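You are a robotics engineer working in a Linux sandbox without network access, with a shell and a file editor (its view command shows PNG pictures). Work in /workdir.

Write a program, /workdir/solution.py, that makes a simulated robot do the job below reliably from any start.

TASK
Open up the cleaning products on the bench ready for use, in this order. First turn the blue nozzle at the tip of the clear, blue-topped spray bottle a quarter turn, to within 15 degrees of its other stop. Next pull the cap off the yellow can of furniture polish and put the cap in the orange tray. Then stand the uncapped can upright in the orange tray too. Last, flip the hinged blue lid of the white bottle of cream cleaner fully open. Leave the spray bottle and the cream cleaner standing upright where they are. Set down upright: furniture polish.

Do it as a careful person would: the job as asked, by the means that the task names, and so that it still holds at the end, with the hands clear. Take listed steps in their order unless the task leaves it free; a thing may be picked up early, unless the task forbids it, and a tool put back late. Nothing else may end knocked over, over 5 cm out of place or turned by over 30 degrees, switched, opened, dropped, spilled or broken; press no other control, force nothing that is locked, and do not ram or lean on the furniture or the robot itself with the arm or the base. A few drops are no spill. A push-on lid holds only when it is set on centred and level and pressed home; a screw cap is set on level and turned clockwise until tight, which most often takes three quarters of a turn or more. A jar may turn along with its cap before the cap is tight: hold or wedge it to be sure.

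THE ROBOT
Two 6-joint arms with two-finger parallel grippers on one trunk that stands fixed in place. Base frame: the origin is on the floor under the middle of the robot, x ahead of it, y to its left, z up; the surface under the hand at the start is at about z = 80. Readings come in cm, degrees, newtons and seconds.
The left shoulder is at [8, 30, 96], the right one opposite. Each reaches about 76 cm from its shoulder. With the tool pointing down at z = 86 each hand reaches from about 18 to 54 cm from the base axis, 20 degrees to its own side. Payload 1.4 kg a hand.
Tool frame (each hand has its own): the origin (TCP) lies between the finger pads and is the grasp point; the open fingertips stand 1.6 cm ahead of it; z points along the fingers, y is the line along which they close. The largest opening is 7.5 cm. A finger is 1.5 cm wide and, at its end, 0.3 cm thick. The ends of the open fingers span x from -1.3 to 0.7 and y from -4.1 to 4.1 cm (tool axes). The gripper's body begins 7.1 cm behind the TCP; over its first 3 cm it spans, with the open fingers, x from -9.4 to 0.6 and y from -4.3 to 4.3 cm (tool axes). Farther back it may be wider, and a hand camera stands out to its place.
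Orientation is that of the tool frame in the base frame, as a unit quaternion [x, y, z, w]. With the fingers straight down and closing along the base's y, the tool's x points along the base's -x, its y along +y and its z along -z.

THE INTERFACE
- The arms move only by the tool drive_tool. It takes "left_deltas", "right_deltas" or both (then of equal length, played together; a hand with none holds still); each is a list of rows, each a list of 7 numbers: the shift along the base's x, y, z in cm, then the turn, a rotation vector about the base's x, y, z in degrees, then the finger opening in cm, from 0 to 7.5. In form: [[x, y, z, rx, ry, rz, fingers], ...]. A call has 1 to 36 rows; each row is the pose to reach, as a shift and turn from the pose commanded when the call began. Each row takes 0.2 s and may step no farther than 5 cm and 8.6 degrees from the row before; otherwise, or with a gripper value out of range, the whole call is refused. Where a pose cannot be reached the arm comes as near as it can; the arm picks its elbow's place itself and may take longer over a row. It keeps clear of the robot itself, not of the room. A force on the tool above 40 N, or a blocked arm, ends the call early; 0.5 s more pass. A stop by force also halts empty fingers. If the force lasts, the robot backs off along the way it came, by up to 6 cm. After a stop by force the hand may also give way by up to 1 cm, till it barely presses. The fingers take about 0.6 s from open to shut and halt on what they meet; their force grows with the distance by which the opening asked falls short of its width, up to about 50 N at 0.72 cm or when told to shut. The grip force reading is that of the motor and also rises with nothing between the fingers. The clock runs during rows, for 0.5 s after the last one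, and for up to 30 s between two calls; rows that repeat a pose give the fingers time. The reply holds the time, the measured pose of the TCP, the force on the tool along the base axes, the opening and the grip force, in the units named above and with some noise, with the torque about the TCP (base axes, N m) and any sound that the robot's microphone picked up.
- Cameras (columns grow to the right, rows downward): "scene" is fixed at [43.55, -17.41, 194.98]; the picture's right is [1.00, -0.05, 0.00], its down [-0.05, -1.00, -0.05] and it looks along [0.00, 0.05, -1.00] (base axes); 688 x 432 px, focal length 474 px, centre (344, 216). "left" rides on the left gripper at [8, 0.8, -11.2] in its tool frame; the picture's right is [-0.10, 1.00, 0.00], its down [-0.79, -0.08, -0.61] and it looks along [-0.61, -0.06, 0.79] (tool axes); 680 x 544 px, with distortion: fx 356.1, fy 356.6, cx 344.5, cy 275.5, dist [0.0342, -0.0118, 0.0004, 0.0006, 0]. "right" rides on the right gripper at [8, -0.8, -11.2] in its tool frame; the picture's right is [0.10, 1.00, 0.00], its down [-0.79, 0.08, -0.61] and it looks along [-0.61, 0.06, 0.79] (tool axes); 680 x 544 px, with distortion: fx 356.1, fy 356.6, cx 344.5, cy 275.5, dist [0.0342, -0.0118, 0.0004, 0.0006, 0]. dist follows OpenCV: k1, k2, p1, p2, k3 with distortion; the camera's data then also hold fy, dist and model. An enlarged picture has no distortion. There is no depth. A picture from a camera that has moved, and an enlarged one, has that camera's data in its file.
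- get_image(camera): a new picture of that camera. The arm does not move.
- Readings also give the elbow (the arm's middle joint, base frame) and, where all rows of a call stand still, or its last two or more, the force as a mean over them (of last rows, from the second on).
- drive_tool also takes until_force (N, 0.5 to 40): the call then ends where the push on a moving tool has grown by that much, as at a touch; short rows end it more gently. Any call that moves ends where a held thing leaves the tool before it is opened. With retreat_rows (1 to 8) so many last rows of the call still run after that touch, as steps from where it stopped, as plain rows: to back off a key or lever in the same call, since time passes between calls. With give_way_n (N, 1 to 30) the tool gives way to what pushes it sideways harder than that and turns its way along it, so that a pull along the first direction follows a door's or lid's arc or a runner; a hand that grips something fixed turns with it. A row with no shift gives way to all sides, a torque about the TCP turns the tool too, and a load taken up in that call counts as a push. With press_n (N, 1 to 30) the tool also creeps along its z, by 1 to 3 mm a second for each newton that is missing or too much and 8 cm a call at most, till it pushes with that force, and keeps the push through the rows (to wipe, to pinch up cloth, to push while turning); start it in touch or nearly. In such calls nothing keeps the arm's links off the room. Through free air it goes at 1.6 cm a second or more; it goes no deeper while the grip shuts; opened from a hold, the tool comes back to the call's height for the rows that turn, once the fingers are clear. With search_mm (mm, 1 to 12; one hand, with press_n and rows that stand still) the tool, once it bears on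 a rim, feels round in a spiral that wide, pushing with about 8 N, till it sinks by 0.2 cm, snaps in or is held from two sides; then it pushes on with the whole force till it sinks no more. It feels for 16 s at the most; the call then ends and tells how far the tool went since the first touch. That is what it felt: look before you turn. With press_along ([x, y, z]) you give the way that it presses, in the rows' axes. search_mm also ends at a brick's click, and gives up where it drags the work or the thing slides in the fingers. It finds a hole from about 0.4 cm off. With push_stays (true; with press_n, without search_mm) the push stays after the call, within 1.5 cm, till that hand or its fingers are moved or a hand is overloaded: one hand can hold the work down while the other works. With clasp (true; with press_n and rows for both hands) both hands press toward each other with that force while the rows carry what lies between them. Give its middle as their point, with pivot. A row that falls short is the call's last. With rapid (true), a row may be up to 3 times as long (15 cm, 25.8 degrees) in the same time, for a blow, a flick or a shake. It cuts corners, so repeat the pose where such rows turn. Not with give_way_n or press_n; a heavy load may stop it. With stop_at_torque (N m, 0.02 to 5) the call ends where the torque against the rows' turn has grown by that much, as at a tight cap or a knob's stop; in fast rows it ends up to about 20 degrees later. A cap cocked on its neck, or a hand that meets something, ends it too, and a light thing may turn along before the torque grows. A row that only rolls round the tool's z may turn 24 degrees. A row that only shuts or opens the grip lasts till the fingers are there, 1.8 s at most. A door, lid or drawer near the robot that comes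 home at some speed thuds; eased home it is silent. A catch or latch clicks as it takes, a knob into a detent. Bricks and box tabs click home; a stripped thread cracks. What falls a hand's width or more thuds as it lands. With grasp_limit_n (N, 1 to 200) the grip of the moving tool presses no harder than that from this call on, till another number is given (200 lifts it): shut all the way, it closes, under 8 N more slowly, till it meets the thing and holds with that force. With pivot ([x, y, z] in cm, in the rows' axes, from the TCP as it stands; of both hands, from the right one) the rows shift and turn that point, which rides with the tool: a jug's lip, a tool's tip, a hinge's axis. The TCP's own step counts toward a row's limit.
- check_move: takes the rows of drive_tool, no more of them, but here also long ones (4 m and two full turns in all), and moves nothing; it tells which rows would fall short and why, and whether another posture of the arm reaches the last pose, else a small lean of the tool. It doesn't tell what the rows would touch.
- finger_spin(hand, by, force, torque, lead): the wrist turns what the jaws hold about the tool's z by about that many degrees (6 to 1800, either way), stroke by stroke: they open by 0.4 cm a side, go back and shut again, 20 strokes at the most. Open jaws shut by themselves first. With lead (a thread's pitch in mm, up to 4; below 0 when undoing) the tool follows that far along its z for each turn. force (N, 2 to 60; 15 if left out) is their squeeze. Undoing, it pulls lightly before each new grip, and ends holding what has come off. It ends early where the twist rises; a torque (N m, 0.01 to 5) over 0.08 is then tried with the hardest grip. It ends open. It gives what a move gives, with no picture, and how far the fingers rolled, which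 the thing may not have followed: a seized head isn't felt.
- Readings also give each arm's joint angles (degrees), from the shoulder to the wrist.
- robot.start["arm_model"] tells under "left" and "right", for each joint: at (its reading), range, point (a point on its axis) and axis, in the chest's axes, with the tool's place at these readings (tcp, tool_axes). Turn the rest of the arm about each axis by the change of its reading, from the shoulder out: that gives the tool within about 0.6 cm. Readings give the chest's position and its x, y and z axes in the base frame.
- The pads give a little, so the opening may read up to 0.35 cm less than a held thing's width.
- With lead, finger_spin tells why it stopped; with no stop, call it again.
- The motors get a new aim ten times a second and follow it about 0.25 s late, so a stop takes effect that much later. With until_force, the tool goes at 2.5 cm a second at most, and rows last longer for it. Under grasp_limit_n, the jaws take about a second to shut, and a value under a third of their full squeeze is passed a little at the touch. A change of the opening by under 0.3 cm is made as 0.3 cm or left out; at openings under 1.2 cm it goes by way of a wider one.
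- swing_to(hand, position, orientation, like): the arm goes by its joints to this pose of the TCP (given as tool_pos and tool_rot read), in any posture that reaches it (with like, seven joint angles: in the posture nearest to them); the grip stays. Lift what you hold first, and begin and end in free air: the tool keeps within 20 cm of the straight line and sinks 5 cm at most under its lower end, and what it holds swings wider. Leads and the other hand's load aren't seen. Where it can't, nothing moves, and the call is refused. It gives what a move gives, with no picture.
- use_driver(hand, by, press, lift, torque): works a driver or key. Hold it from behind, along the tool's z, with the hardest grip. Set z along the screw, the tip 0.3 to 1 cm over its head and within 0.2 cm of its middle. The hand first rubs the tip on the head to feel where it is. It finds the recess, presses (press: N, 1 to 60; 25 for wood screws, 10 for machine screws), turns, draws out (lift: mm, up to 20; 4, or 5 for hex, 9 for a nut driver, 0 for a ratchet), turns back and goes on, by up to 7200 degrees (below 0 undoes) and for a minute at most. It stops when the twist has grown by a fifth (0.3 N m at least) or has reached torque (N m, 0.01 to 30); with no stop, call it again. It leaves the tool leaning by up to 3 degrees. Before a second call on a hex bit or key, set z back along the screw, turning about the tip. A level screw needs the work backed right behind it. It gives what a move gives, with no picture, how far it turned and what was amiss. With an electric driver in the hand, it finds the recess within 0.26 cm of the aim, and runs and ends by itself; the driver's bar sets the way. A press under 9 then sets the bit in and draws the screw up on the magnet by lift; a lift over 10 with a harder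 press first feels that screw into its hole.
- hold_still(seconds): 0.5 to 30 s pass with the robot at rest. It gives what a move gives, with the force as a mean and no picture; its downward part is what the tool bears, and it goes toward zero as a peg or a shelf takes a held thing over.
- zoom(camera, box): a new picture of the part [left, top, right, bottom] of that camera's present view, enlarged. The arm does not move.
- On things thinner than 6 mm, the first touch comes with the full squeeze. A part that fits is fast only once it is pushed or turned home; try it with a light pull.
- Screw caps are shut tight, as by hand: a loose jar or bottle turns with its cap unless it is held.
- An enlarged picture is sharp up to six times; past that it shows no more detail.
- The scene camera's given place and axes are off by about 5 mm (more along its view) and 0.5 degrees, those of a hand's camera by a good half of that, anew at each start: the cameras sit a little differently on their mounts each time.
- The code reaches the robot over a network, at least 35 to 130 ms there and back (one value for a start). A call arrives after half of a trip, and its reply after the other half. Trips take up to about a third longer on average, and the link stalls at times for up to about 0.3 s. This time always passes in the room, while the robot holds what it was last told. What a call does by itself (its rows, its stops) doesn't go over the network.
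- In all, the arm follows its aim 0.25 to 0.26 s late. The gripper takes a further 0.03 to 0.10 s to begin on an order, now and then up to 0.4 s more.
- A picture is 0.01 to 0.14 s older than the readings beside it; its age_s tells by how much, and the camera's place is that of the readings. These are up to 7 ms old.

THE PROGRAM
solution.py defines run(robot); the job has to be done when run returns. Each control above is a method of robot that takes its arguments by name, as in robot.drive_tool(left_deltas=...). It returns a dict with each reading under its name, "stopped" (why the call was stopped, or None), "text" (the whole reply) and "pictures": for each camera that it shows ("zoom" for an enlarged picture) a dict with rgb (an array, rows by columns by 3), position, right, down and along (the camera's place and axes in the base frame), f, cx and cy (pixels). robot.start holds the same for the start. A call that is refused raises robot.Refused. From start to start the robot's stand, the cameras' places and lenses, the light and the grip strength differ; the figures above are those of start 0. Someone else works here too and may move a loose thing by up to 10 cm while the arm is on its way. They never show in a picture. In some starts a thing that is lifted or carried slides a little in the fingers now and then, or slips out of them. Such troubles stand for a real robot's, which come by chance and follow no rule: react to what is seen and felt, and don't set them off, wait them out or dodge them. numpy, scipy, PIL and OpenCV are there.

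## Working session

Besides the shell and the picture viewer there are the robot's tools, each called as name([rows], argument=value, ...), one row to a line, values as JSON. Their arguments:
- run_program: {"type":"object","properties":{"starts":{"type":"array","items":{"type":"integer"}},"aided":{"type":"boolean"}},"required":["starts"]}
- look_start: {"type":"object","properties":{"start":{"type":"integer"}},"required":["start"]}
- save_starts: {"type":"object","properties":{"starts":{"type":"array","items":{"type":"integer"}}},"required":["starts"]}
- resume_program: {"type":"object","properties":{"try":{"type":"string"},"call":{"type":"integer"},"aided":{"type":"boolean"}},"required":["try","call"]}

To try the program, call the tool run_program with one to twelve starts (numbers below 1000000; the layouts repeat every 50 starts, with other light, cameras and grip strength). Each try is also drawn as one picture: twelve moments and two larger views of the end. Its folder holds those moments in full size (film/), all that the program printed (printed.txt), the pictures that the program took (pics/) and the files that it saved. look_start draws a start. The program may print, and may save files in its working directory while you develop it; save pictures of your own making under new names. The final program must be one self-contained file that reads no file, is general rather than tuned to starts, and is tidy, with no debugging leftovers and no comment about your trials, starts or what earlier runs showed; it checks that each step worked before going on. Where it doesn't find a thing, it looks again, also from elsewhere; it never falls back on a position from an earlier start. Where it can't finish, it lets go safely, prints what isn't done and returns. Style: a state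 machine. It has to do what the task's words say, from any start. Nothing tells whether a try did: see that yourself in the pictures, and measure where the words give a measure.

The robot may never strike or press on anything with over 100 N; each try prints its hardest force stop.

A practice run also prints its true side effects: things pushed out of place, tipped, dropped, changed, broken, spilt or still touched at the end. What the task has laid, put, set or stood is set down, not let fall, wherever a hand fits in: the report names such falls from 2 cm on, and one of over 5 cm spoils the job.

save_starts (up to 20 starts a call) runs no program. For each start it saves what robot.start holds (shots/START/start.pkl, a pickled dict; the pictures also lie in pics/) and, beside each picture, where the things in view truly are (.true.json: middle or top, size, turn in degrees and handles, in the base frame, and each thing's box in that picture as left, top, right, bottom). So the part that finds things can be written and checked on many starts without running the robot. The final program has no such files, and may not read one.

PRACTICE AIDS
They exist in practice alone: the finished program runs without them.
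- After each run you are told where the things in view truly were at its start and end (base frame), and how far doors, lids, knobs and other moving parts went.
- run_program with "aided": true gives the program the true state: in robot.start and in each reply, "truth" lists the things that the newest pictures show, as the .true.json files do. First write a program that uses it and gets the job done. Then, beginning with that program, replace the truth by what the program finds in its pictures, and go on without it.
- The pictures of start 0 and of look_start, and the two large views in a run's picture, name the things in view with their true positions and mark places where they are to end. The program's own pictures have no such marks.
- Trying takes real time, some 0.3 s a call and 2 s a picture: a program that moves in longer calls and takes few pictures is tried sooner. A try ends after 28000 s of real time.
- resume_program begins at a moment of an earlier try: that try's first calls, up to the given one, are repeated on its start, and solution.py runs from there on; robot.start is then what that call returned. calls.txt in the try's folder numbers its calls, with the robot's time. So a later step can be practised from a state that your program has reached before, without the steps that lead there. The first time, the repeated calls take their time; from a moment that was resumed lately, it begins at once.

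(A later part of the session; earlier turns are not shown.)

```bash
cd /workdir/src; cat a_geo.py b_vis.py
```

```text
"""Open a spray bottle's nozzle, a can of polish and a cream cleaner's flip lid.

Things are found in the scene camera and measured again with the camera of the hand that
works on them, by fitting their outlines. Each measurement also calibrates that arm's joints.
Lengths are in cm, angles in degrees and forces in newtons, all in the base frame.
"""
import collections
import contextlib
import enum
import itertools

import cv2
import numpy as np
from scipy.linalg import block_diag
from scipy.optimize import least_squares
from scipy.spatial import ConvexHull
from scipy.spatial.distance import cdist
from scipy.spatial.transform import Rotation

BENCH = 80.0
UP = np.array([0.0, 0.0, 1.0])


class Trouble(Exception):
    """A step did not go as planned."""


class Cramped(Trouble):
    """The hands have no room for a step while the can stands where it does."""


class BadHold(Trouble):
    """A load has to be set down and taken anew."""


# ---------------------------------------------------------------- geometry

def turn(vector):
    """Rotation matrix of a rotation vector."""
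    return Rotation.from_rotvec(np.array(vector, float), degrees=True).as_matrix()


def turn_of(matrix):
    """Rotation vector of a rotation matrix."""
    return Rotation.from_matrix(matrix).as_rotvec(degrees=True)


def unit(vector):
    return np.asarray(vector, float) / np.linalg.norm(vector)


def bearing(vector):
    return np.degrees(np.arctan2(vector[1], vector[0]))


def tilt(start, end):
    """Rotation vector of the least turn from one direction to another."""
    across = np.cross(start, end)
    size = np.linalg.norm(across)
    return across / max(size, 1e-9) * np.degrees(np.arctan2(size, np.dot(start, end)))


def tool(yaw, pitch, roll=0.0):
    """Tool axes for fingers that point toward yaw and pitch below level; at roll 0 the jaws are level."""
    return turn([0, 0, yaw]) @ turn([0, 90 + pitch, 0]) @ turn([0, 0, roll])


def ring(radius, z, count=48):
    angles = np.arange(count) * 2 * np.pi / count
    return np.c_[radius * np.cos(angles), radius * np.sin(angles), np.full(count, z)]


def lathe(*profile):
    return np.vstack([ring(radius, z) for radius, z in profile])


def block(xs, ys, zs):
    return np.array(list(itertools.product(xs, ys, zs)), float)


def slab(profile, half_width):
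    return np.array([[x, y, z] for x, z in profile for y in (-half_width, half_width)], float)


def rounded(half_x, half_y, corner, z):
    """Outline of a level rectangle with round corners."""
    arc = ring(corner, z, 16) @ turn([0, 0, 11.25]).T
    return arc + np.sign(arc) * [half_x - corner, half_y - corner, 0]


def beads(*knots):
    """Overlapping spheres (x, y, z, radius) along a chain of such spheres."""
    knots = np.array(knots, float)
    runs = [np.linspace(a, b, 2 + int(np.linalg.norm((b - a)[:3]) / max(0.6, 0.4 * (a[3] + b[3]))))
            for a, b in zip(knots, knots[1:])]
    return np.vstack(runs or [knots])


def moved(spheres, position, axes):
    return np.c_[spheres[:, :3] @ axes.T + position, spheres[:, 3]]


def gap(first, second):
    """Least distance between two sets of spheres."""
    return (cdist(first[:, :3], second[:, :3]) - first[:, 3:] - second[:, 3]).min()


def choose(options, rate, plenty):
    """Of (bonus, option) pairs, the option with the best sum of bonus and rate; None if no rate is over 1."""
    top, choice = -np.inf, None
    for bonus, option in sorted(options, key=lambda pair: -pair[0]):
        if bonus + plenty <= top:
            break
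        value = min(plenty, rate(option))
        if value > 1 and bonus + value > top:
            top, choice = bonus + value, option
    return choice


class Chain:
    """Kinematics of one arm."""
    BENT_ELBOW = 22.0

    def __init__(self, model, chest):
        self.used = [i for i, axis in enumerate(model['axis']) if np.linalg.norm(axis) > 0.5]
        self.at = np.array(model['at'])[self.used]
        self.low, self.high = np.array(model['range'])[self.used].T
        self.low[2] = self.BENT_ELBOW
        self.points = np.array(model['point'])[self.used] + chest
        self.axes = np.array([unit(model['axis'][i]) for i in self.used])
        self.tcp = np.array(model['tcp']) + chest
        self.tool_axes = Rotation.from_matrix(np.array(model['tool_axes']).T).as_matrix()

    def links(self, joints):
        """Tool position, tool axes, and a point on and the direction of each joint's axis."""
        axes, shift, points, directions = np.eye(3), np.zeros(3), [], []
        for point, axis, step in zip(self.points, self.axes, turn(self.axes * (joints - self.at)[:, None])):
            points.append(axes @ point + shift)
            directions.append(axes @ axis)
            shift = shift + axes @ (point - step @ point)
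            axes = axes @ step
        return axes @ self.tcp + shift, axes @ self.tool_axes, np.array(points), np.array(directions)

    def pose(self, joints):
        return self.links(joints)[:2]

    def jacobian(self, joints, point=None):
        """Shift of a point that rides with the tool, and the tool's turn, per degree of each joint."""
        tcp, _, points, directions = self.links(joints)
        return np.vstack([np.radians(np.cross(directions, (tcp if point is None else point) - points)).T, directions.T])

    def solve(self, position, axes, joints):
        """Joint angles for a pose, from a first guess, and by how much they miss it."""
        weights = np.array([1, 1, 1, 0.35, 0.35, 0.35])
        for _ in range(30):
            now, now_axes = self.pose(joints)
            error = np.r_[position - now, turn_of(axes @ now_axes.T)] * weights
            if np.linalg.norm(error) < 0.005:
                break
            slope = self.jacobian(joints) * weights[:, None]
            step = np.linalg.solve(slope.T @ slope + 1.5e-4 * np.eye(6), slope.T @ error)
            joints = np.clip(joints + step * min(1, 25 / np.abs(step).max()), self.low - 8, self.high + 8)
        return joints, np.linalg.norm(error)

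    def margin(self, joints):
        return min((joints - self.low).min(), (self.high - joints).min())


# ---------------------------------------------------------------- pictures

def colour_gains(rgb):
    """Factors that take out a camera's colour cast, given that most of the room is grey."""
    pixels = rgb.reshape(-1, 3).astype(np.float32)
    grey = np.median(pixels[np.ptp(pixels, axis=1) < 0.45 * pixels.max(1)], axis=0)
    return grey.mean() / grey


class View:
    """A picture with its camera's place, and the solids known to stand in front of things."""

    def __init__(self, picture, gains=1.0):
        self.rgb = cv2.GaussianBlur(picture['rgb'].astype(np.float32) * gains, (0, 0), 1.0)
        self.axes = np.array([picture['right'], picture['down'], picture['along']], float)
        self.origin = np.array(picture['position'], float)
        self.focal = np.array([picture['f'], picture.get('fy', picture['f'])], float)
        self.centre = np.array([picture['cx'], picture['cy']], float)
        self.size = np.array(self.rgb.shape[1::-1], float)
        self.screens = []

    def carry(self, old, new):
        """Move the camera along with a frame that goes from one pose to another."""
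        change = new[1] @ old[1].T
        self.origin = new[0] + change @ (self.origin - old[0])
        self.axes = self.axes @ change.T
        return self

    def pixel(self, points):
        local = (np.asarray(points) - self.origin) @ self.axes.T
        return self.centre + self.focal * local[..., :2] / np.maximum(local[..., 2:], 1.0)

    def ray(self, pixels):
        flat = (np.asarray(pixels, float) - self.centre) / self.focal
        return np.concatenate([flat, np.ones(flat.shape[:-1] + (1,))], -1) @ self.axes

    def depth(self, point):
        return (point - self.origin) @ self.axes[2]

    def scale(self, point):
        return self.focal[0] / self.depth(point)

    def at_height(self, pixels, z):
        rays = self.ray(pixels)
        return self.origin + rays * (z - self.origin[2]) / rays[..., 2:]

    def box(self, points, spare):
        """Zoom box that shows these points, with so many cm to spare around them."""
        pixels = self.pixel(points)
        low, high = pixels.min(0), pixels.max(0)
        half = (high - low) / 2 + spare * self.scale(np.mean(points, 0))
        half = self.size * np.clip((half / self.size).max(), 1 / 12, 1 / 2)
        middle = np.clip((low + high) / 2, half, self.size - half)
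        return [int(edge) for edge in (*(middle - half), *(middle + half))]

    def shows(self, points):
        """The share of the box around these points that lies in the picture."""
        pixels = self.pixel(points)
        return np.prod(np.ptp(np.clip(pixels, 0, self.size), axis=0) / np.ptp(pixels, axis=0))

    def tint(self, colour):
        """How strongly each pixel shows a colour, and where it does so clearly."""
        r, g, b = self.rgb.transpose(2, 0, 1)
        if colour == 'blue':
            score = b - g
            return score, (score > 0.16 * b + 4) & (b > 1.15 * r)
        if colour == 'yellow':
            score = 1.5 * np.maximum(np.minimum(g, r) - b - 0.24 * np.abs(r - b), 0)
            return score, (score > 0.16 * r + 4) & (g < 1.05 * r)
        score = r - (g + b) / 2
        return score, (score > 0.42 * r + 6) & (g < 0.56 * r)

    def sample(self, colour, points):
        """Whether the picture shows a colour at each of these points."""
        pixels = np.clip(self.pixel(points), 0, self.size - 1).astype(int)
        return self.tint(colour)[1][pixels[..., 1], pixels[..., 0]]


def patches(mask, least):
    """Pixel coordinates of each connected patch of a mask, largest first."""
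    _, labels, stats, _ = cv2.connectedComponentsWithStats(mask.astype(np.uint8))
    order = 1 + np.argsort(-stats[1:, cv2.CC_STAT_AREA])
    return [np.argwhere(labels == k)[:, ::-1] + 0.5 for k in order if stats[k, cv2.CC_STAT_AREA] >= least]


def pierces(solid, eye, points, reach):
    """Which sight lines meet a convex solid before reach times their way to the points."""
    planes = ConvexHull(solid).equations
    slopes = (points - eye) @ planes[:, :3].T
    shares = -(planes[:, :3] @ eye + planes[:, 3]) / np.where(np.abs(slopes) < 1e-9, 1e-9, slopes)
    enter = np.where(slopes < 0, shares, -np.inf).max(1)
    leave = np.where(slopes < 0, np.inf, shares).min(1)
    return (enter < leave) & (leave > 0) & (enter < reach)


def find_edges(layers, pixels, normals, span):
    """Offset along each normal to where the first layer falls or the others change, and that edge's strength."""
    steps = np.arange(-span - 3, span + 4, dtype=np.float32)
    probes = (pixels[:, None] - 0.5 + normals[:, None] * steps[:, None]).astype(np.float32)
    profile = cv2.remap(layers, probes[..., 0], probes[..., 1], cv2.INTER_LINEAR, borderMode=cv2.BORDER_REPLICATE)
    change, steps = profile[:, :-2] - profile[:, 2:], steps[1:-1]
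    drop = np.maximum(change[..., 0], 0) + np.linalg.norm(change[..., 1:], axis=2)
    near = (drop * np.exp(-0.5 * (steps / span) ** 2))[:, 2:-2].argmax(1)[:, None] + np.arange(5)
    weights = np.take_along_axis(drop, near, 1) ** 2 + 1e-6
    return (weights * steps[near]).sum(1) / weights.sum(1), np.sqrt(weights.max(1))


class Shape:
    """A thing's coloured convex parts and the uncoloured ones that may cover them.

    A state is (x, y, z, lean about x, lean about y, yaw, angle of the moving part).
    """

    def __init__(self, colour, parts, covers=(), moving=(), hinge=((0, 0, 0), (0, 0, 1)),
                 seams=(), solid=None, plain=0.0, habit=0.0, reach=0.5, enough=0.6):
        self.colour, self.parts, self.covers, self.moving = colour, list(parts), list(covers), list(moving)
        self.pivot, self.axis = np.array(hinge, float)
        self.seams = seams      # the parts whose outline also shows where they lie before another
        self.solid = solid      # how many of the parts are of solid colour, if not all
        self.plain = plain      # how much edges of any colour count
        self.habit = habit      # how much a degree of yaw counts against a fit, where little shows which way it faces
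        self.reach = reach      # how far from the outline edges are first looked for
        self.enough = enough    # the share of the outline that has to fit

    @staticmethod
    def axes(state):
        return turn([state[3], state[4], 0]) @ turn([0, 0, state[5]])

    def placed(self, state):
        """The parts and the covers in the base frame."""
        axes, swing = self.axes(state), turn(self.axis * state[6])
        parts = [(part - self.pivot) @ swing.T + self.pivot for part in self.moving] + self.parts
        return [p @ axes.T + state[:3] for p in parts], [c @ axes.T + state[:3] for c in self.covers]

    def points(self, state):
        return np.vstack(self.placed(state)[0])

    def contour(self, view, state):
        """Samples of the visible outline: the two vertices each lies between, its share, its normal."""
        parts, covers = self.placed(state)
        samples, base = [], 0
        for k, part in enumerate(parts):
            corners = view.pixel(part)
            a = ConvexHull(corners).vertices
            b = np.roll(a, -1)
            sides = corners[b] - corners[a]
            lengths = np.linalg.norm(sides, axis=1)
            ends = np.r_[0, np.cumsum(lengths)]
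            along = np.arange(2, ends[-1], max(4, ends[-1] / 300))
            i = np.searchsorted(ends, along) - 1
            shares = ((along - ends[i]) / lengths[i])[:, None]
            normals = sides[i, ::-1] * [1, -1] / lengths[i, None]
            spots = part[a[i]] + shares * (part[b[i]] - part[a[i]])
            pixels, outward = view.pixel(spots), 0.08 * normals @ view.axes[:2]
            seen = ((pixels > 4) & (pixels < view.size - 4)).all(1)
            for other in parts[:k] + parts[k + 1:]:
                seen &= ~pierces(other, view.origin, spots + outward, 1 if k in self.seams else np.inf)
            for other in covers + view.screens:
                seen &= ~pierces(other, view.origin, spots - outward, 1)
            samples.append(np.c_[base + a[i], base + b[i], shares, normals][seen])
            base += len(part)
        samples = np.vstack(samples)
        return samples[:, 0].astype(int), samples[:, 1].astype(int), samples[:, 2:3], samples[:, 3:]

    def search(self, view, guesses, radius):
        """Slide each guess's silhouette over its colour; the match, the state there and the guess, best first."""
        shrink = min(1.0, 10 / view.scale(guesses[0][:3]))
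        mask = view.tint(self.colour)[1].astype(np.float32)
        image = cv2.resize(mask, None, fx=shrink, fy=shrink, interpolation=cv2.INTER_AREA)
        found = []
        for guess in guesses:
            outlines = [view.pixel(part) * shrink for part in self.placed(guess)[0][:self.solid]]
            low, high = np.floor(np.vstack(outlines).min(0)) - 6, np.ceil(np.vstack(outlines).max(0)) + 6
            inside = np.zeros((high - low).astype(int)[::-1], np.uint8)
            for outline in outlines:
                cv2.fillConvexPoly(inside, cv2.convexHull(((outline - low - 0.5) * 16).astype(np.int32)), 1, shift=4)
            rim = cv2.dilate(inside, np.ones((9, 9))) - inside
            pattern = (inside / inside.sum() - 0.8 * rim / rim.sum()).astype(np.float32)
            pad = max(pattern.shape)
            match = cv2.matchTemplate(np.pad(image, pad), pattern, cv2.TM_CCORR)
            shifts = (np.indices(match.shape)[::-1].transpose(1, 2, 0) - pad - low) / shrink
            match = match - 0.15 * (shifts ** 2).sum(2) / (radius * view.scale(guess[:3])) ** 2
            best = np.unravel_index(match.argmax(), match.shape)
            place = view.origin + view.ray(view.pixel(guess[:3]) + shifts[best]) * view.depth(guess[:3])
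            found.append((match[best], np.r_[place, guess[3:]], guess))
        return sorted(found, key=lambda item: -item[0])

    def refine(self, view, state, prior, spread):
        """Pull the outline onto the picture's edges: the state, the share that fits, its covariance."""
        stiffness = np.diag(1 / np.asarray(spread, float) ** 2)
        layers = np.dstack([view.tint(self.colour)[0], self.plain * view.rgb]).astype(np.float32)
        for reach in np.geomspace(self.reach, 0.09, 7):
            a, b, shares, normals = self.contour(view, state)
            if len(a) < 20 or view.depth(state[:3]) < 6:
                return state, 0.0, None

            def pixels(trial):
                points = self.points(trial)
                return view.pixel(points[a] + shares * (points[b] - points[a]))

            now, span = pixels(state), max(3, int(reach * view.scale(state[:3])))
            offsets, strength = find_edges(layers, now, normals, span)
            trust = np.minimum(1, strength / max(4.0, np.median(strength))) ** 2
            slope = np.array([((pixels(state + e) - now) * normals).sum(1) * 100 for e in np.eye(7) * 0.01]).T
            step = np.zeros(7)
            for width in (1, 0.6, 0.4, 0.3, 0.25):
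                weights = trust / (1 + ((offsets - slope @ step) / (width * span)) ** 2) ** 2 / span ** 2
                information = slope.T @ (slope * weights[:, None]) + stiffness
                step = np.linalg.solve(information, slope.T @ (weights * offsets) + stiffness @ (prior - state))
            state = state + step
        misses = (offsets - slope @ step) / max(1.2, 0.05 * view.scale(state[:3]))
        return state, np.mean(np.exp(-0.5 * misses ** 2) * (trust > 0.1)), np.linalg.inv(information)

    def fit(self, view, guesses, radius, spread, prior=None):
        """The fits that grow out of these guesses, best first; spread is the doubt about the prior, else about each guess."""
        found = self.search(view, guesses, radius)[:14 if prior is None else 4]
        starts = [(state, guess if prior is None else prior) for _, state, guess in found]
        if prior is not None or len(guesses) == 1:
            middle = guesses[0] if prior is None else prior
            shifts = np.vstack([np.zeros(3), ring(self.reach, 0, 6 * (prior is None)) @ view.axes])
            starts += [(middle + np.r_[shift, np.zeros(4)], middle) for shift in shifts]
        return sorted((self.refine(view, *start, spread) for start in starts),
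                      key=lambda fit: self.habit * abs(fit[0][5]) - fit[1])
```

```bash
cd /workdir/src; cat c_things.py d_arm.py
```

```text
# ---------------------------------------------------------------- the things

SPRAY_AXIS = np.array([-5.4, 0, 0])
CAN_RADIUS = 2.85
LID_HINGE, LID_GRIP = np.array([[2.0, 0, -0.3], [-0.2, 0, 0.45]])

NOZZLE = np.vstack([rounded(0.75, 0.75, 0.47, -0.9), rounded(0.63, 0.63, 0.43, 0.83), rounded(0.56, 0.56, 0.38, 0.91),
                    block((-0.67, 0.67), (-0.35, 0.35), [0.79]), block((-0.35, 0.35), (-0.67, 0.67), [0.79])])[:, [2, 0, 1]]
SPRAY = Shape(
    'blue', moving=[NOZZLE], hinge=((0, 0, 0), (-1, 0, 0)), enough=0.5,
    parts=[slab([(-1.14, -1.24), (-0.19, -2.66), (-0.81, -3.79), (-2.34, -3.1), (-2.38, -2.0)], 0.52),
           slab([(-0.19, -2.66), (1.0, -3.81), (-0.02, -4.35), (-0.81, -3.79)], 0.52),
           slab([(1.0, -3.81), (1.96, -4.73), (1.45, -5.39), (-0.02, -4.35)], 0.52),
           slab([(1.96, -4.73), (3.98, -6.1), (3.74, -6.51), (1.45, -5.39)], 0.52),
           lathe((1.7, -6.46), (1.7, -4.79), (1.58, -4.64)) + SPRAY_AXIS],
    covers=[slab([(-0.88, 0.8), (-0.88, -1.3), (-2.4, -2.05), (-4.2, -2.9), (-7, -2.7), (-8.3, -0.8), (-4, 0.85)], 1.0),
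            lathe((1.6, -4.66), (1.35, -2.8)) + SPRAY_AXIS])
NOZZLE_ALONE = Shape('blue', [], moving=[NOZZLE], hinge=((0, 0, 0), (-1, 0, 0)), reach=0.2)
CAP_RIM, WALL_RIM = np.array([[2.76, 0, 2.18], [2.78, 0, -2.98]])
CAP_SHELL = lathe((2.84, -2.63), CAP_RIM[::2], (2.68, 2.45), (2.4, 2.55), (1.2, 2.6))
CAN_WALL = lathe((2.78, -18.4), WALL_RIM[::2])
CAPPED_CAN = Shape('yellow', [CAP_SHELL, CAN_WALL], seams=(0, 1), solid=1, plain=0.6, reach=1.3, enough=0.55)
CAN_HEAD = [lathe((2.72, -2.9), (2.3, -1.85), (1.5, -0.8)), lathe((1.53, -0.8), (1.53, -0.5)), lathe((0.78, -0.5), (0.75, 0.7))]
OPEN_CAN = Shape('yellow', [CAN_WALL, *CAN_HEAD], seams=(0, 1, 2, 3), plain=0.7, reach=0.7, enough=0.45)
CAP = Shape('yellow', [CAP_SHELL], plain=0.2, enough=0.5)
FLIP_TOP = Shape('blue', [lathe((2.0, -1.93), (2.0, -0.5))], hinge=(LID_HINGE, (0, 1, 0)), seams=(1,), habit=0.001,
                 covers=[lathe((1.75, -1.95), (1.8, -4))], plain=0.5, enough=0.55,
                 moving=[lathe((1.98, -0.45), (1.98, 0.28), (1.92, 0.41), (1.78, 0.47)),
                         block((-2.35, -1.7), (-0.73, 0.73), (-0.33, -0.06))])
TRAY = Shape('orange', [np.vstack([rounded(13.5, 11.3, 2.2, 0), rounded(13.5, 11.3, 2.2, -0.6), rounded(11.7, 9.5, 2, -5.2)])],
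             reach=4.5)
TRAY_WALLS = [np.vstack([block((side * 12.2, side * 13.6), (-11.3, 11.3), [0.4]), block([side * 11.5], (-9.5, 9.5), [-5])])
              for side in (-1, 1)]
TRAY_WALLS += [np.vstack([block((-13.5, 13.5), (side * 10, side * 11.4), [0.4]), block((-11.7, 11.7), [side * 9.3], [-5])])
               for side in (-1, 1)]

SPRAY_BULK = np.vstack([beads((-5.4, 0, -23, 4), (-5.4, 0, -16, 4), (-5.4, 0, -10, 2.2), (-5.4, 0, -3, 1.7)),
                        beads((-10, 0, -0.8, 0.8), (-7, 0, -0.7, 1.3), (-1.9, 0, -0.2, 1.1), (0, 0, 0, 0.9)),
                        beads((-1.4, 0, -2.7, 1), (1.7, 0, -5.05, 0.6), (3.8, 0, -6.3, 0.5))])
CAN_BULK = beads((0, 0, -17, CAN_RADIUS), (0, 0, -2.3, CAN_RADIUS))
CAP_BULK = np.vstack([beads((0, 0, 0, CAN_RADIUS)), np.c_[ring(1.85, 1.6, 8), np.ones(8)]])
CREAM_BULK = np.vstack([beads((0, y, -19, 2.4), (0, y, -7, 2.4), (0, 0, -1.3, 2)) for y in (-1.7, 1.7)])
TRAY_BULK = np.vstack([beads(*[(*corner, 0.8) for corner in np.vstack([wall, wall[:1]])])
                       for wall in (rounded(12.8, 10.6, 2, -0.8)[::2], rounded(12.2, 10, 2, -3)[::2])])


def standing(height, yaws=(0,)):
    return [np.array([0, 0, BENCH + height, 0, 0, yaw, 0], float) for yaw in yaws]


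def leaning(height, lean, headings):
    return [np.r_[0, 0, BENCH + height, lean * turn([0, 0, heading])[:, 1], 0] for heading in headings]


def tumbled(height):
    return standing(height) + leaning(height, 28, range(0, 360, 45)) + leaning(height, 60, range(0, 360, 45))


def stands(state):
    return np.linalg.norm(state[3:5]) < 30


class Thing:
    """What is known of one thing: its shape, the room it takes and where it was last seen."""

    def __init__(self, name, shape, bulk, patch, stances, yaw=0.01, weight=0.0, wobble=1.0):
        self.name, self.shape, self.bulk, self.weight = name, shape, bulk, weight
        self.patch = patch                       # least and greatest area of its colour in a picture, in cm2
        self.stances = stances                   # lists of states worth trying when looking for it, standing ones first
        self.yaw = yaw                           # how far its yaw may be from the nearest of those
        self.wobble = wobble                     # how many times less sure its lean is than that of other things
        self.height = stances[0][0][2] - BENCH   # of its origin, when it stands
        self.state = self.anchor = None
        self.lost = True

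    @property
    def place(self):
        return self.state[:3].copy()

    @property
    def axes(self):
        return Shape.axes(self.state)

    @property
    def stands(self):
        return stands(self.state)

    def spheres(self, state=None):
        state = self.state if state is None else state
        return moved(self.bulk, state[:3], Shape.axes(state))

    def guesses(self, stances, view, pixel):
        """A state for each of these stances, with the middle of its colour at this pixel."""
        stances = [np.r_[stance[:6], 0 if self.state is None else self.state[6]] for stance in stances]
        middles = [self.shape.points(stance).mean(0) for stance in stances]
        return [stance + np.r_[view.at_height(pixel, middle[2]) - middle, np.zeros(4)]
                for stance, middle in zip(stances, middles)]

    def put(self, state, doubt=0.3):
        """Take it to stand on the bench here; sightings from now on calibrate the arms against that."""
        self.state = np.r_[state[:2], BENCH + self.height, 0, 0, state[5:]]
        self.anchor = (*self.state[:6], doubt, doubt, 0.25, 0.3, 0.3, 5 * doubt)

# ---------------------------------------------------------------- the arms

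PALM_BULK = np.vstack([beads((x, -3.1, -8.6, 1.5), (x, 3.1, -8.6, 1.5)) for x in (-8, -5.6, -3.2, -0.8)]
                      + [beads((-4.45, 0, -11.5, 3.3), (-4.45, 0, -19, 3.3), (-9, 0, -16.5, 3.6)),
                         beads((0, 0, -11.5, 1.3), (6, 0, -12, 1.3), (8.3, 0, -12, 2.3))])
FINGER_BULK = np.vstack([beads((tip, 0.25, 1.35, 0.25), (waist, 0.4, -1.8, 0.4), (root, 1.1, -6.6, 1.1))
                         for tip, waist, root in ((0.45, 0.3, -0.4), (0, -1.4, -4.4), (-0.4, -3.2, -8.4))])
FINGER_SOLID = np.vstack([block((0.85, -0.7), (-0.15, 0.5), [1.8]), block((0.85, -9.4), (-0.15, 2.3), [-7.1])])
PALM_SOLID = np.vstack([block((0.6, -9.4), (-4.3, 4.3), (-7.1, -10)), block((-1.5, -12), (-3, 3), [-22])])
WIDE_OPEN = 7.5


class Arm:
    """One arm, steered in the base frame as the scene camera sees it."""
    DRAG = np.array([0.16, 0.45, 0.42, 0.34, 0.24, 0.2])     # how far friction holds each joint back
    NIMBLE = np.array([0.3, 0.1, 0.15, 1, 1, 0.01])          # each joint's part in a small correction
    STIFFNESS = np.array([80.0, 80, 80, 10, 10, 10])         # N m per radian
    PLAY = np.array([0.15, 0.15, 0.15, 0.6, 0.6, 0.6])       # what joint offsets leave unexplained

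    def __init__(self, rig, side):
        self.rig, self.side = rig, side
        start = rig.robot.start
        self.model, self.chest = start['arm_model'][side], np.array(start['chest position'])
        self.nominal = self.chain = Chain(self.model, self.chest)
        self.offset = np.zeros(6)      # true minus read joint angles
        self.shift = np.zeros(2)       # where the scene camera has the robot's base
        self.mount = np.zeros(3)       # the camera's error of place, in its own axes
        self.rub = np.zeros(6)         # the way each joint last moved
        self.sightings = {}
        self.opening = WIDE_OPEN
        self.held = None               # the thing it carries
        self.hold = None               # that thing's origin and axes, in the tool frame
        self.command = self.motors()
        self.lens = View(start['pictures'][side]), self.read_pose()

    def reading(self, name):
        return self.rig.readings[f'{self.side}_{name}']

    def read_pose(self):
        return np.array(self.reading('tool_pos')), Rotation.from_quat(self.reading('tool_rot')).as_matrix()

    def motors(self):
        return self.nominal.solve(*self.read_pose(), np.array(self.reading('joint angles'))[self.chain.used])[0]

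    def joints(self):
        return self.motors() + self.offset

    def pose(self):
        return self.chain.pose(self.joints())

    def solve(self, position, axes, guess=None):
        """Joint angles for a pose and their margin to the limits, below zero if out of reach."""
        joints, miss = self.chain.solve(position, axes, np.array([0.0, 20, 90, 0, 90, 0]) if guess is None else guess)
        return joints, self.chain.margin(joints - self.offset) if miss < 0.1 else -1 - miss

    def spheres(self, joints, opening=None):
        """The room that the arm takes: as it is, or else empty and with this opening."""
        position, axes, points, _ = self.chain.links(joints)
        finger = FINGER_BULK + [0, (self.reading('gripper_width') if opening is None else opening) / 2, 0, 0]
        load = [moved(self.held.bulk, *self.hold)] if self.held and opening is None else []
        hand = np.vstack([PALM_BULK, finger, finger * [1, -1, 1, 1]] + load)
        return np.vstack([moved(hand, position, axes), beads(*np.c_[points[2:5], [4, 3.6, 3.6]])])

    def grips(self):
        """Whether the jaws are shut on something as wide as the can."""
        return self.opening == 0 and 4.6 < self.reading('gripper_width') < 6.4

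    def note_hold(self, thing):
        position, axes = self.pose()
        self.hold = axes.T @ (thing.place - position), axes.T @ thing.axes

    def carried(self):
        """The state of what the hand carries."""
        position, axes = self.pose()
        return np.r_[position + axes @ self.hold[0], tilt(UP, axes @ self.hold[1][:, 2]), 0]

    def solids(self):
        """The two fingers and the palm as convex solids."""
        position, axes = self.pose()
        finger = FINGER_SOLID + [0, self.reading('gripper_width') / 2, 0]
        return [solid @ axes.T + position for solid in (finger, finger * [1, -1, 1], PALM_SOLID)]

    def flex(self, force, torque=(0, 0, 0)):
        """How far the command has to lead the joints for the tool to exert a force, and a torque in N m."""
        slope = self.chain.jacobian(self.joints())
        return np.degrees((np.degrees(slope[:3].T @ force) / 100 + slope[3:].T @ torque) / self.STIFFNESS)

    def burden(self):
        """For each joint, from -1 to 1, which way a heavy load pulls it."""
        return np.clip(self.flex(-self.held.weight * UP) / 0.15, -1, 1) if self.held else np.zeros(6)

    def lead(self, path, allowance=1.0):
        """Commands that take the joints along a path, allowing for their present load and for friction.

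        Under a heavy load they end by leaving friction to bear part of it, since a command that stays
        far ahead of the arm counts as a blockage.
        """
        now, burden = self.joints(), self.burden()
        drag = self.DRAG * np.where(np.abs(burden) > 0.5, 1.45, allowance)
        ahead, commands = self.command - now, []
        for joints in path:
            rub = np.clip(self.rub + (joints - now) / 0.15, -1, 1)
            ahead = ahead + drag * (rub - self.rub)
            self.rub, now = rub, joints
            commands.append(joints + ahead)
        if burden.any():
            rub, self.rub = self.rub, np.where(np.abs(burden) > 0.5, burden, self.rub)
            commands += [commands[-1]] * 2 + [commands[-1] + drag * (self.rub - rub)]
        return commands

    def halted(self):
        """The command that a stop leaves, from which a loaded arm has sagged."""
        weight = self.held.weight if self.held and self.grips() else 0
        self.rub = self.burden() * (weight > 0)
        return self.motors() + self.flex(0.65 * weight * UP)

    def trace(self, poses):
        """Joint angles along these poses, from where the arm is."""
        path = [self.joints()]
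        for position, axes in poses:
            joints, margin = self.solve(position, axes, path[-1])
            if margin < 0:
                raise Trouble(f'the {self.side} arm does not reach that far')
            path.append(joints)
        return path[1:]

    def follow(self, poses, **options):
        self.rig.drive({self: self.lead(self.trace(poses))}, **options)

    def line(self, position, axes=None, step=2.0, **options):
        """Go straight to a pose, so many cm a row."""
        start, start_axes = self.pose()
        swing = np.zeros(3) if axes is None else turn_of(axes @ start_axes.T)
        rows = 1 + int(max(np.linalg.norm(position - start) / step, np.linalg.norm(swing) / (2.5 * step)))
        self.follow([(start + (position - start) * t, turn(swing * t) @ start_axes)
                     for t in np.arange(1, rows + 1) / rows], **options)

    def settle(self, position, axes, within=0.15, step=2.0):
        """Go to a pose through free air and work off what friction leaves, mostly with the wrist."""
        self.line(position, axes, step)
        for _ in range(5):
            joints, miss = self.joints(), position - self.pose()[0]
            if np.linalg.norm(miss) < within:
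                return
            slope = self.chain.jacobian(joints)[:3] * self.NIMBLE
            nudge = self.NIMBLE * (slope.T @ np.linalg.solve(slope @ slope.T + 4e-4 * np.eye(3), miss))
            self.rig.drive({self: self.lead([joints + nudge], allowance=0.6)})
        if np.linalg.norm(position - self.pose()[0]) > within + 0.6:
            raise Trouble(f'the {self.side} hand does not get to its place')

    def exert(self, force, rows=1):
        """Stay in place against what the hand touches, and push with just this force."""
        self.rub = np.zeros(6)
        self.rig.drive({self: np.linspace(self.command, self.motors() + self.flex(force), rows + 1)[1:]})

    def grip(self, opening, rows=3, **options):
        """Move the fingers alone; returns the opening they come to."""
        self.opening = opening
        self.rig.drive({self: [self.command] * rows}, **options)
        return self.reading('gripper_width')

    def zoom(self, box=(0, 0, 680, 544)):
        view = self.rig.picture(self.side, list(box))
        view.screens = self.rig.left.solids() + self.rig.right.solids()
        view.origin = view.origin + self.mount @ view.axes
        return view.carry(self.read_pose(), self.pose())

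    def camera(self):
        """The hand camera's present place, as a view."""
        lens, pose = self.lens
        self.lens = lens.carry(pose, self.pose()), self.pose()
        return lens

    def look(self, points, spare):
        """An enlarged picture of these points."""
        return self.zoom(self.camera().box(points, spare))

    def align_camera(self):
        """Correct the camera's place by where it shows the open fingertips."""
        view = self.zoom([215, 130, 475, 338])
        position, axes = self.pose()
        tips = np.array([[0.55, -3.92, 1.55], [0.55, 3.92, 1.55]]) @ axes.T + position
        brightness, seen = view.rgb.max(2), []
        for column, row in view.pixel(tips).astype(int):
            corner = np.maximum([column - 70, row - 70], 0)
            window = brightness[corner[1]:corner[1] + 170, corner[0]:corner[0] + 140]
            dark = patches(window < (np.median(window[:20]) + np.percentile(window, 8)) / 2, 100)
            if not dark:
                return
            seen.append(corner + dark[0][dark[0][:, 1] <= dark[0][:, 1].min() + 6].mean(0))
        fit = least_squares(lambda shift: (view.pixel(tips - shift @ view.axes) - seen).ravel(), np.zeros(3))
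        if np.abs(fit.x).max() < 1.5 and np.abs(fit.fun).max() < 7:
            self.mount = self.mount + fit.x

    def calibrate(self, thing, state, covariance):
        """Fit joint offsets and base shift to all sightings so far; returns this one as they now place it."""
        known = np.r_[self.offset, self.shift]
        slope = np.c_[self.chain.jacobian(self.joints(), state[:3]), np.eye(6, 2)]
        error = slope @ known - (state[:6] - thing.anchor[:6])
        self.sightings.setdefault(thing.anchor, []).append((slope, error, covariance[:6, :6] + np.diag(self.PLAY ** 2)))
        information, pull = np.diag(np.r_[np.full(6, 2.5), 1.3, 1.3] ** -2), np.zeros(8)
        for anchor, group in self.sightings.items():
            slopes, errors, covariances = zip(*group)
            noise = np.kron(np.ones((len(group),) * 2), np.diag(np.square(anchor[6:]))) + block_diag(*covariances)
            weighted = np.linalg.solve(noise, np.vstack(slopes)).T
            information += weighted @ np.vstack(slopes)
            pull += weighted @ np.hstack(errors)
        fitted = np.linalg.solve(information, pull)
        self.offset, self.shift = fitted[:6], fitted[6:]
        self.chain = Chain(self.model, self.chest + [*self.shift, 0])
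        return state + np.r_[slope @ (fitted - known), 0]


class Rig:
    """The robot: its latest readings, its two arms and its cameras."""

    def __init__(self, robot):
        self.robot, self.readings = robot, robot.start
        self.gains = {camera: colour_gains(picture['rgb']) for camera, picture in robot.start['pictures'].items()}
        self.left, self.right = Arm(self, 'left'), Arm(self, 'right')
        self.arms = self.left, self.right

    def picture(self, camera, box=None):
        reply = self.robot.get_image(camera=camera) if box is None else self.robot.zoom(camera=camera, box=box)
        if 'left_tool_pos' in reply:
            self.readings = reply
        return View(reply['pictures'][camera if box is None else 'zoom'], self.gains[camera])

    def overhead(self, box=None):
        return self.picture('scene', box)

    def drive(self, commands, **options):
        """Play lists of joint commands, one row each, split further where a step would be too long."""
        arms = list(commands)
        stretch = 3 if options.get('rapid') else 1
        rows = [np.array([arm.command for arm in arms])]
        for goal in np.stack([commands[arm] for arm in arms], 1):
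            pairs = [(arm.nominal.pose(a), arm.nominal.pose(b)) for arm, a, b in zip(arms, rows[-1], goal)]
            size = max(max(np.linalg.norm(a[0] - b[0]) / 4.2, np.linalg.norm(turn_of(a[1] @ b[1].T)) / 7.2) for a, b in pairs)
            rows += list(np.linspace(rows[-1], goal, 2 + int(size / stretch))[1:])
        for first in range(1, len(rows), 36):
            batch, deltas = np.array(rows[first:first + 36]), {}
            for k, arm in enumerate(arms):
                start, start_axes = arm.nominal.pose(arm.command)
                deltas[f'{arm.side}_deltas'] = [np.r_[position - start, turn_of(axes @ start_axes.T), arm.opening].tolist()
                                                for position, axes in map(arm.nominal.pose, batch[:, k])]
            self.readings = self.robot.drive_tool(**deltas, **options)
            stopped = self.readings['stopped']
            for k, arm in enumerate(arms):
                arm.command = arm.halted() if stopped else batch[-1, k]
            if stopped:
                raise Trouble(f'a move was stopped: {stopped}')
```

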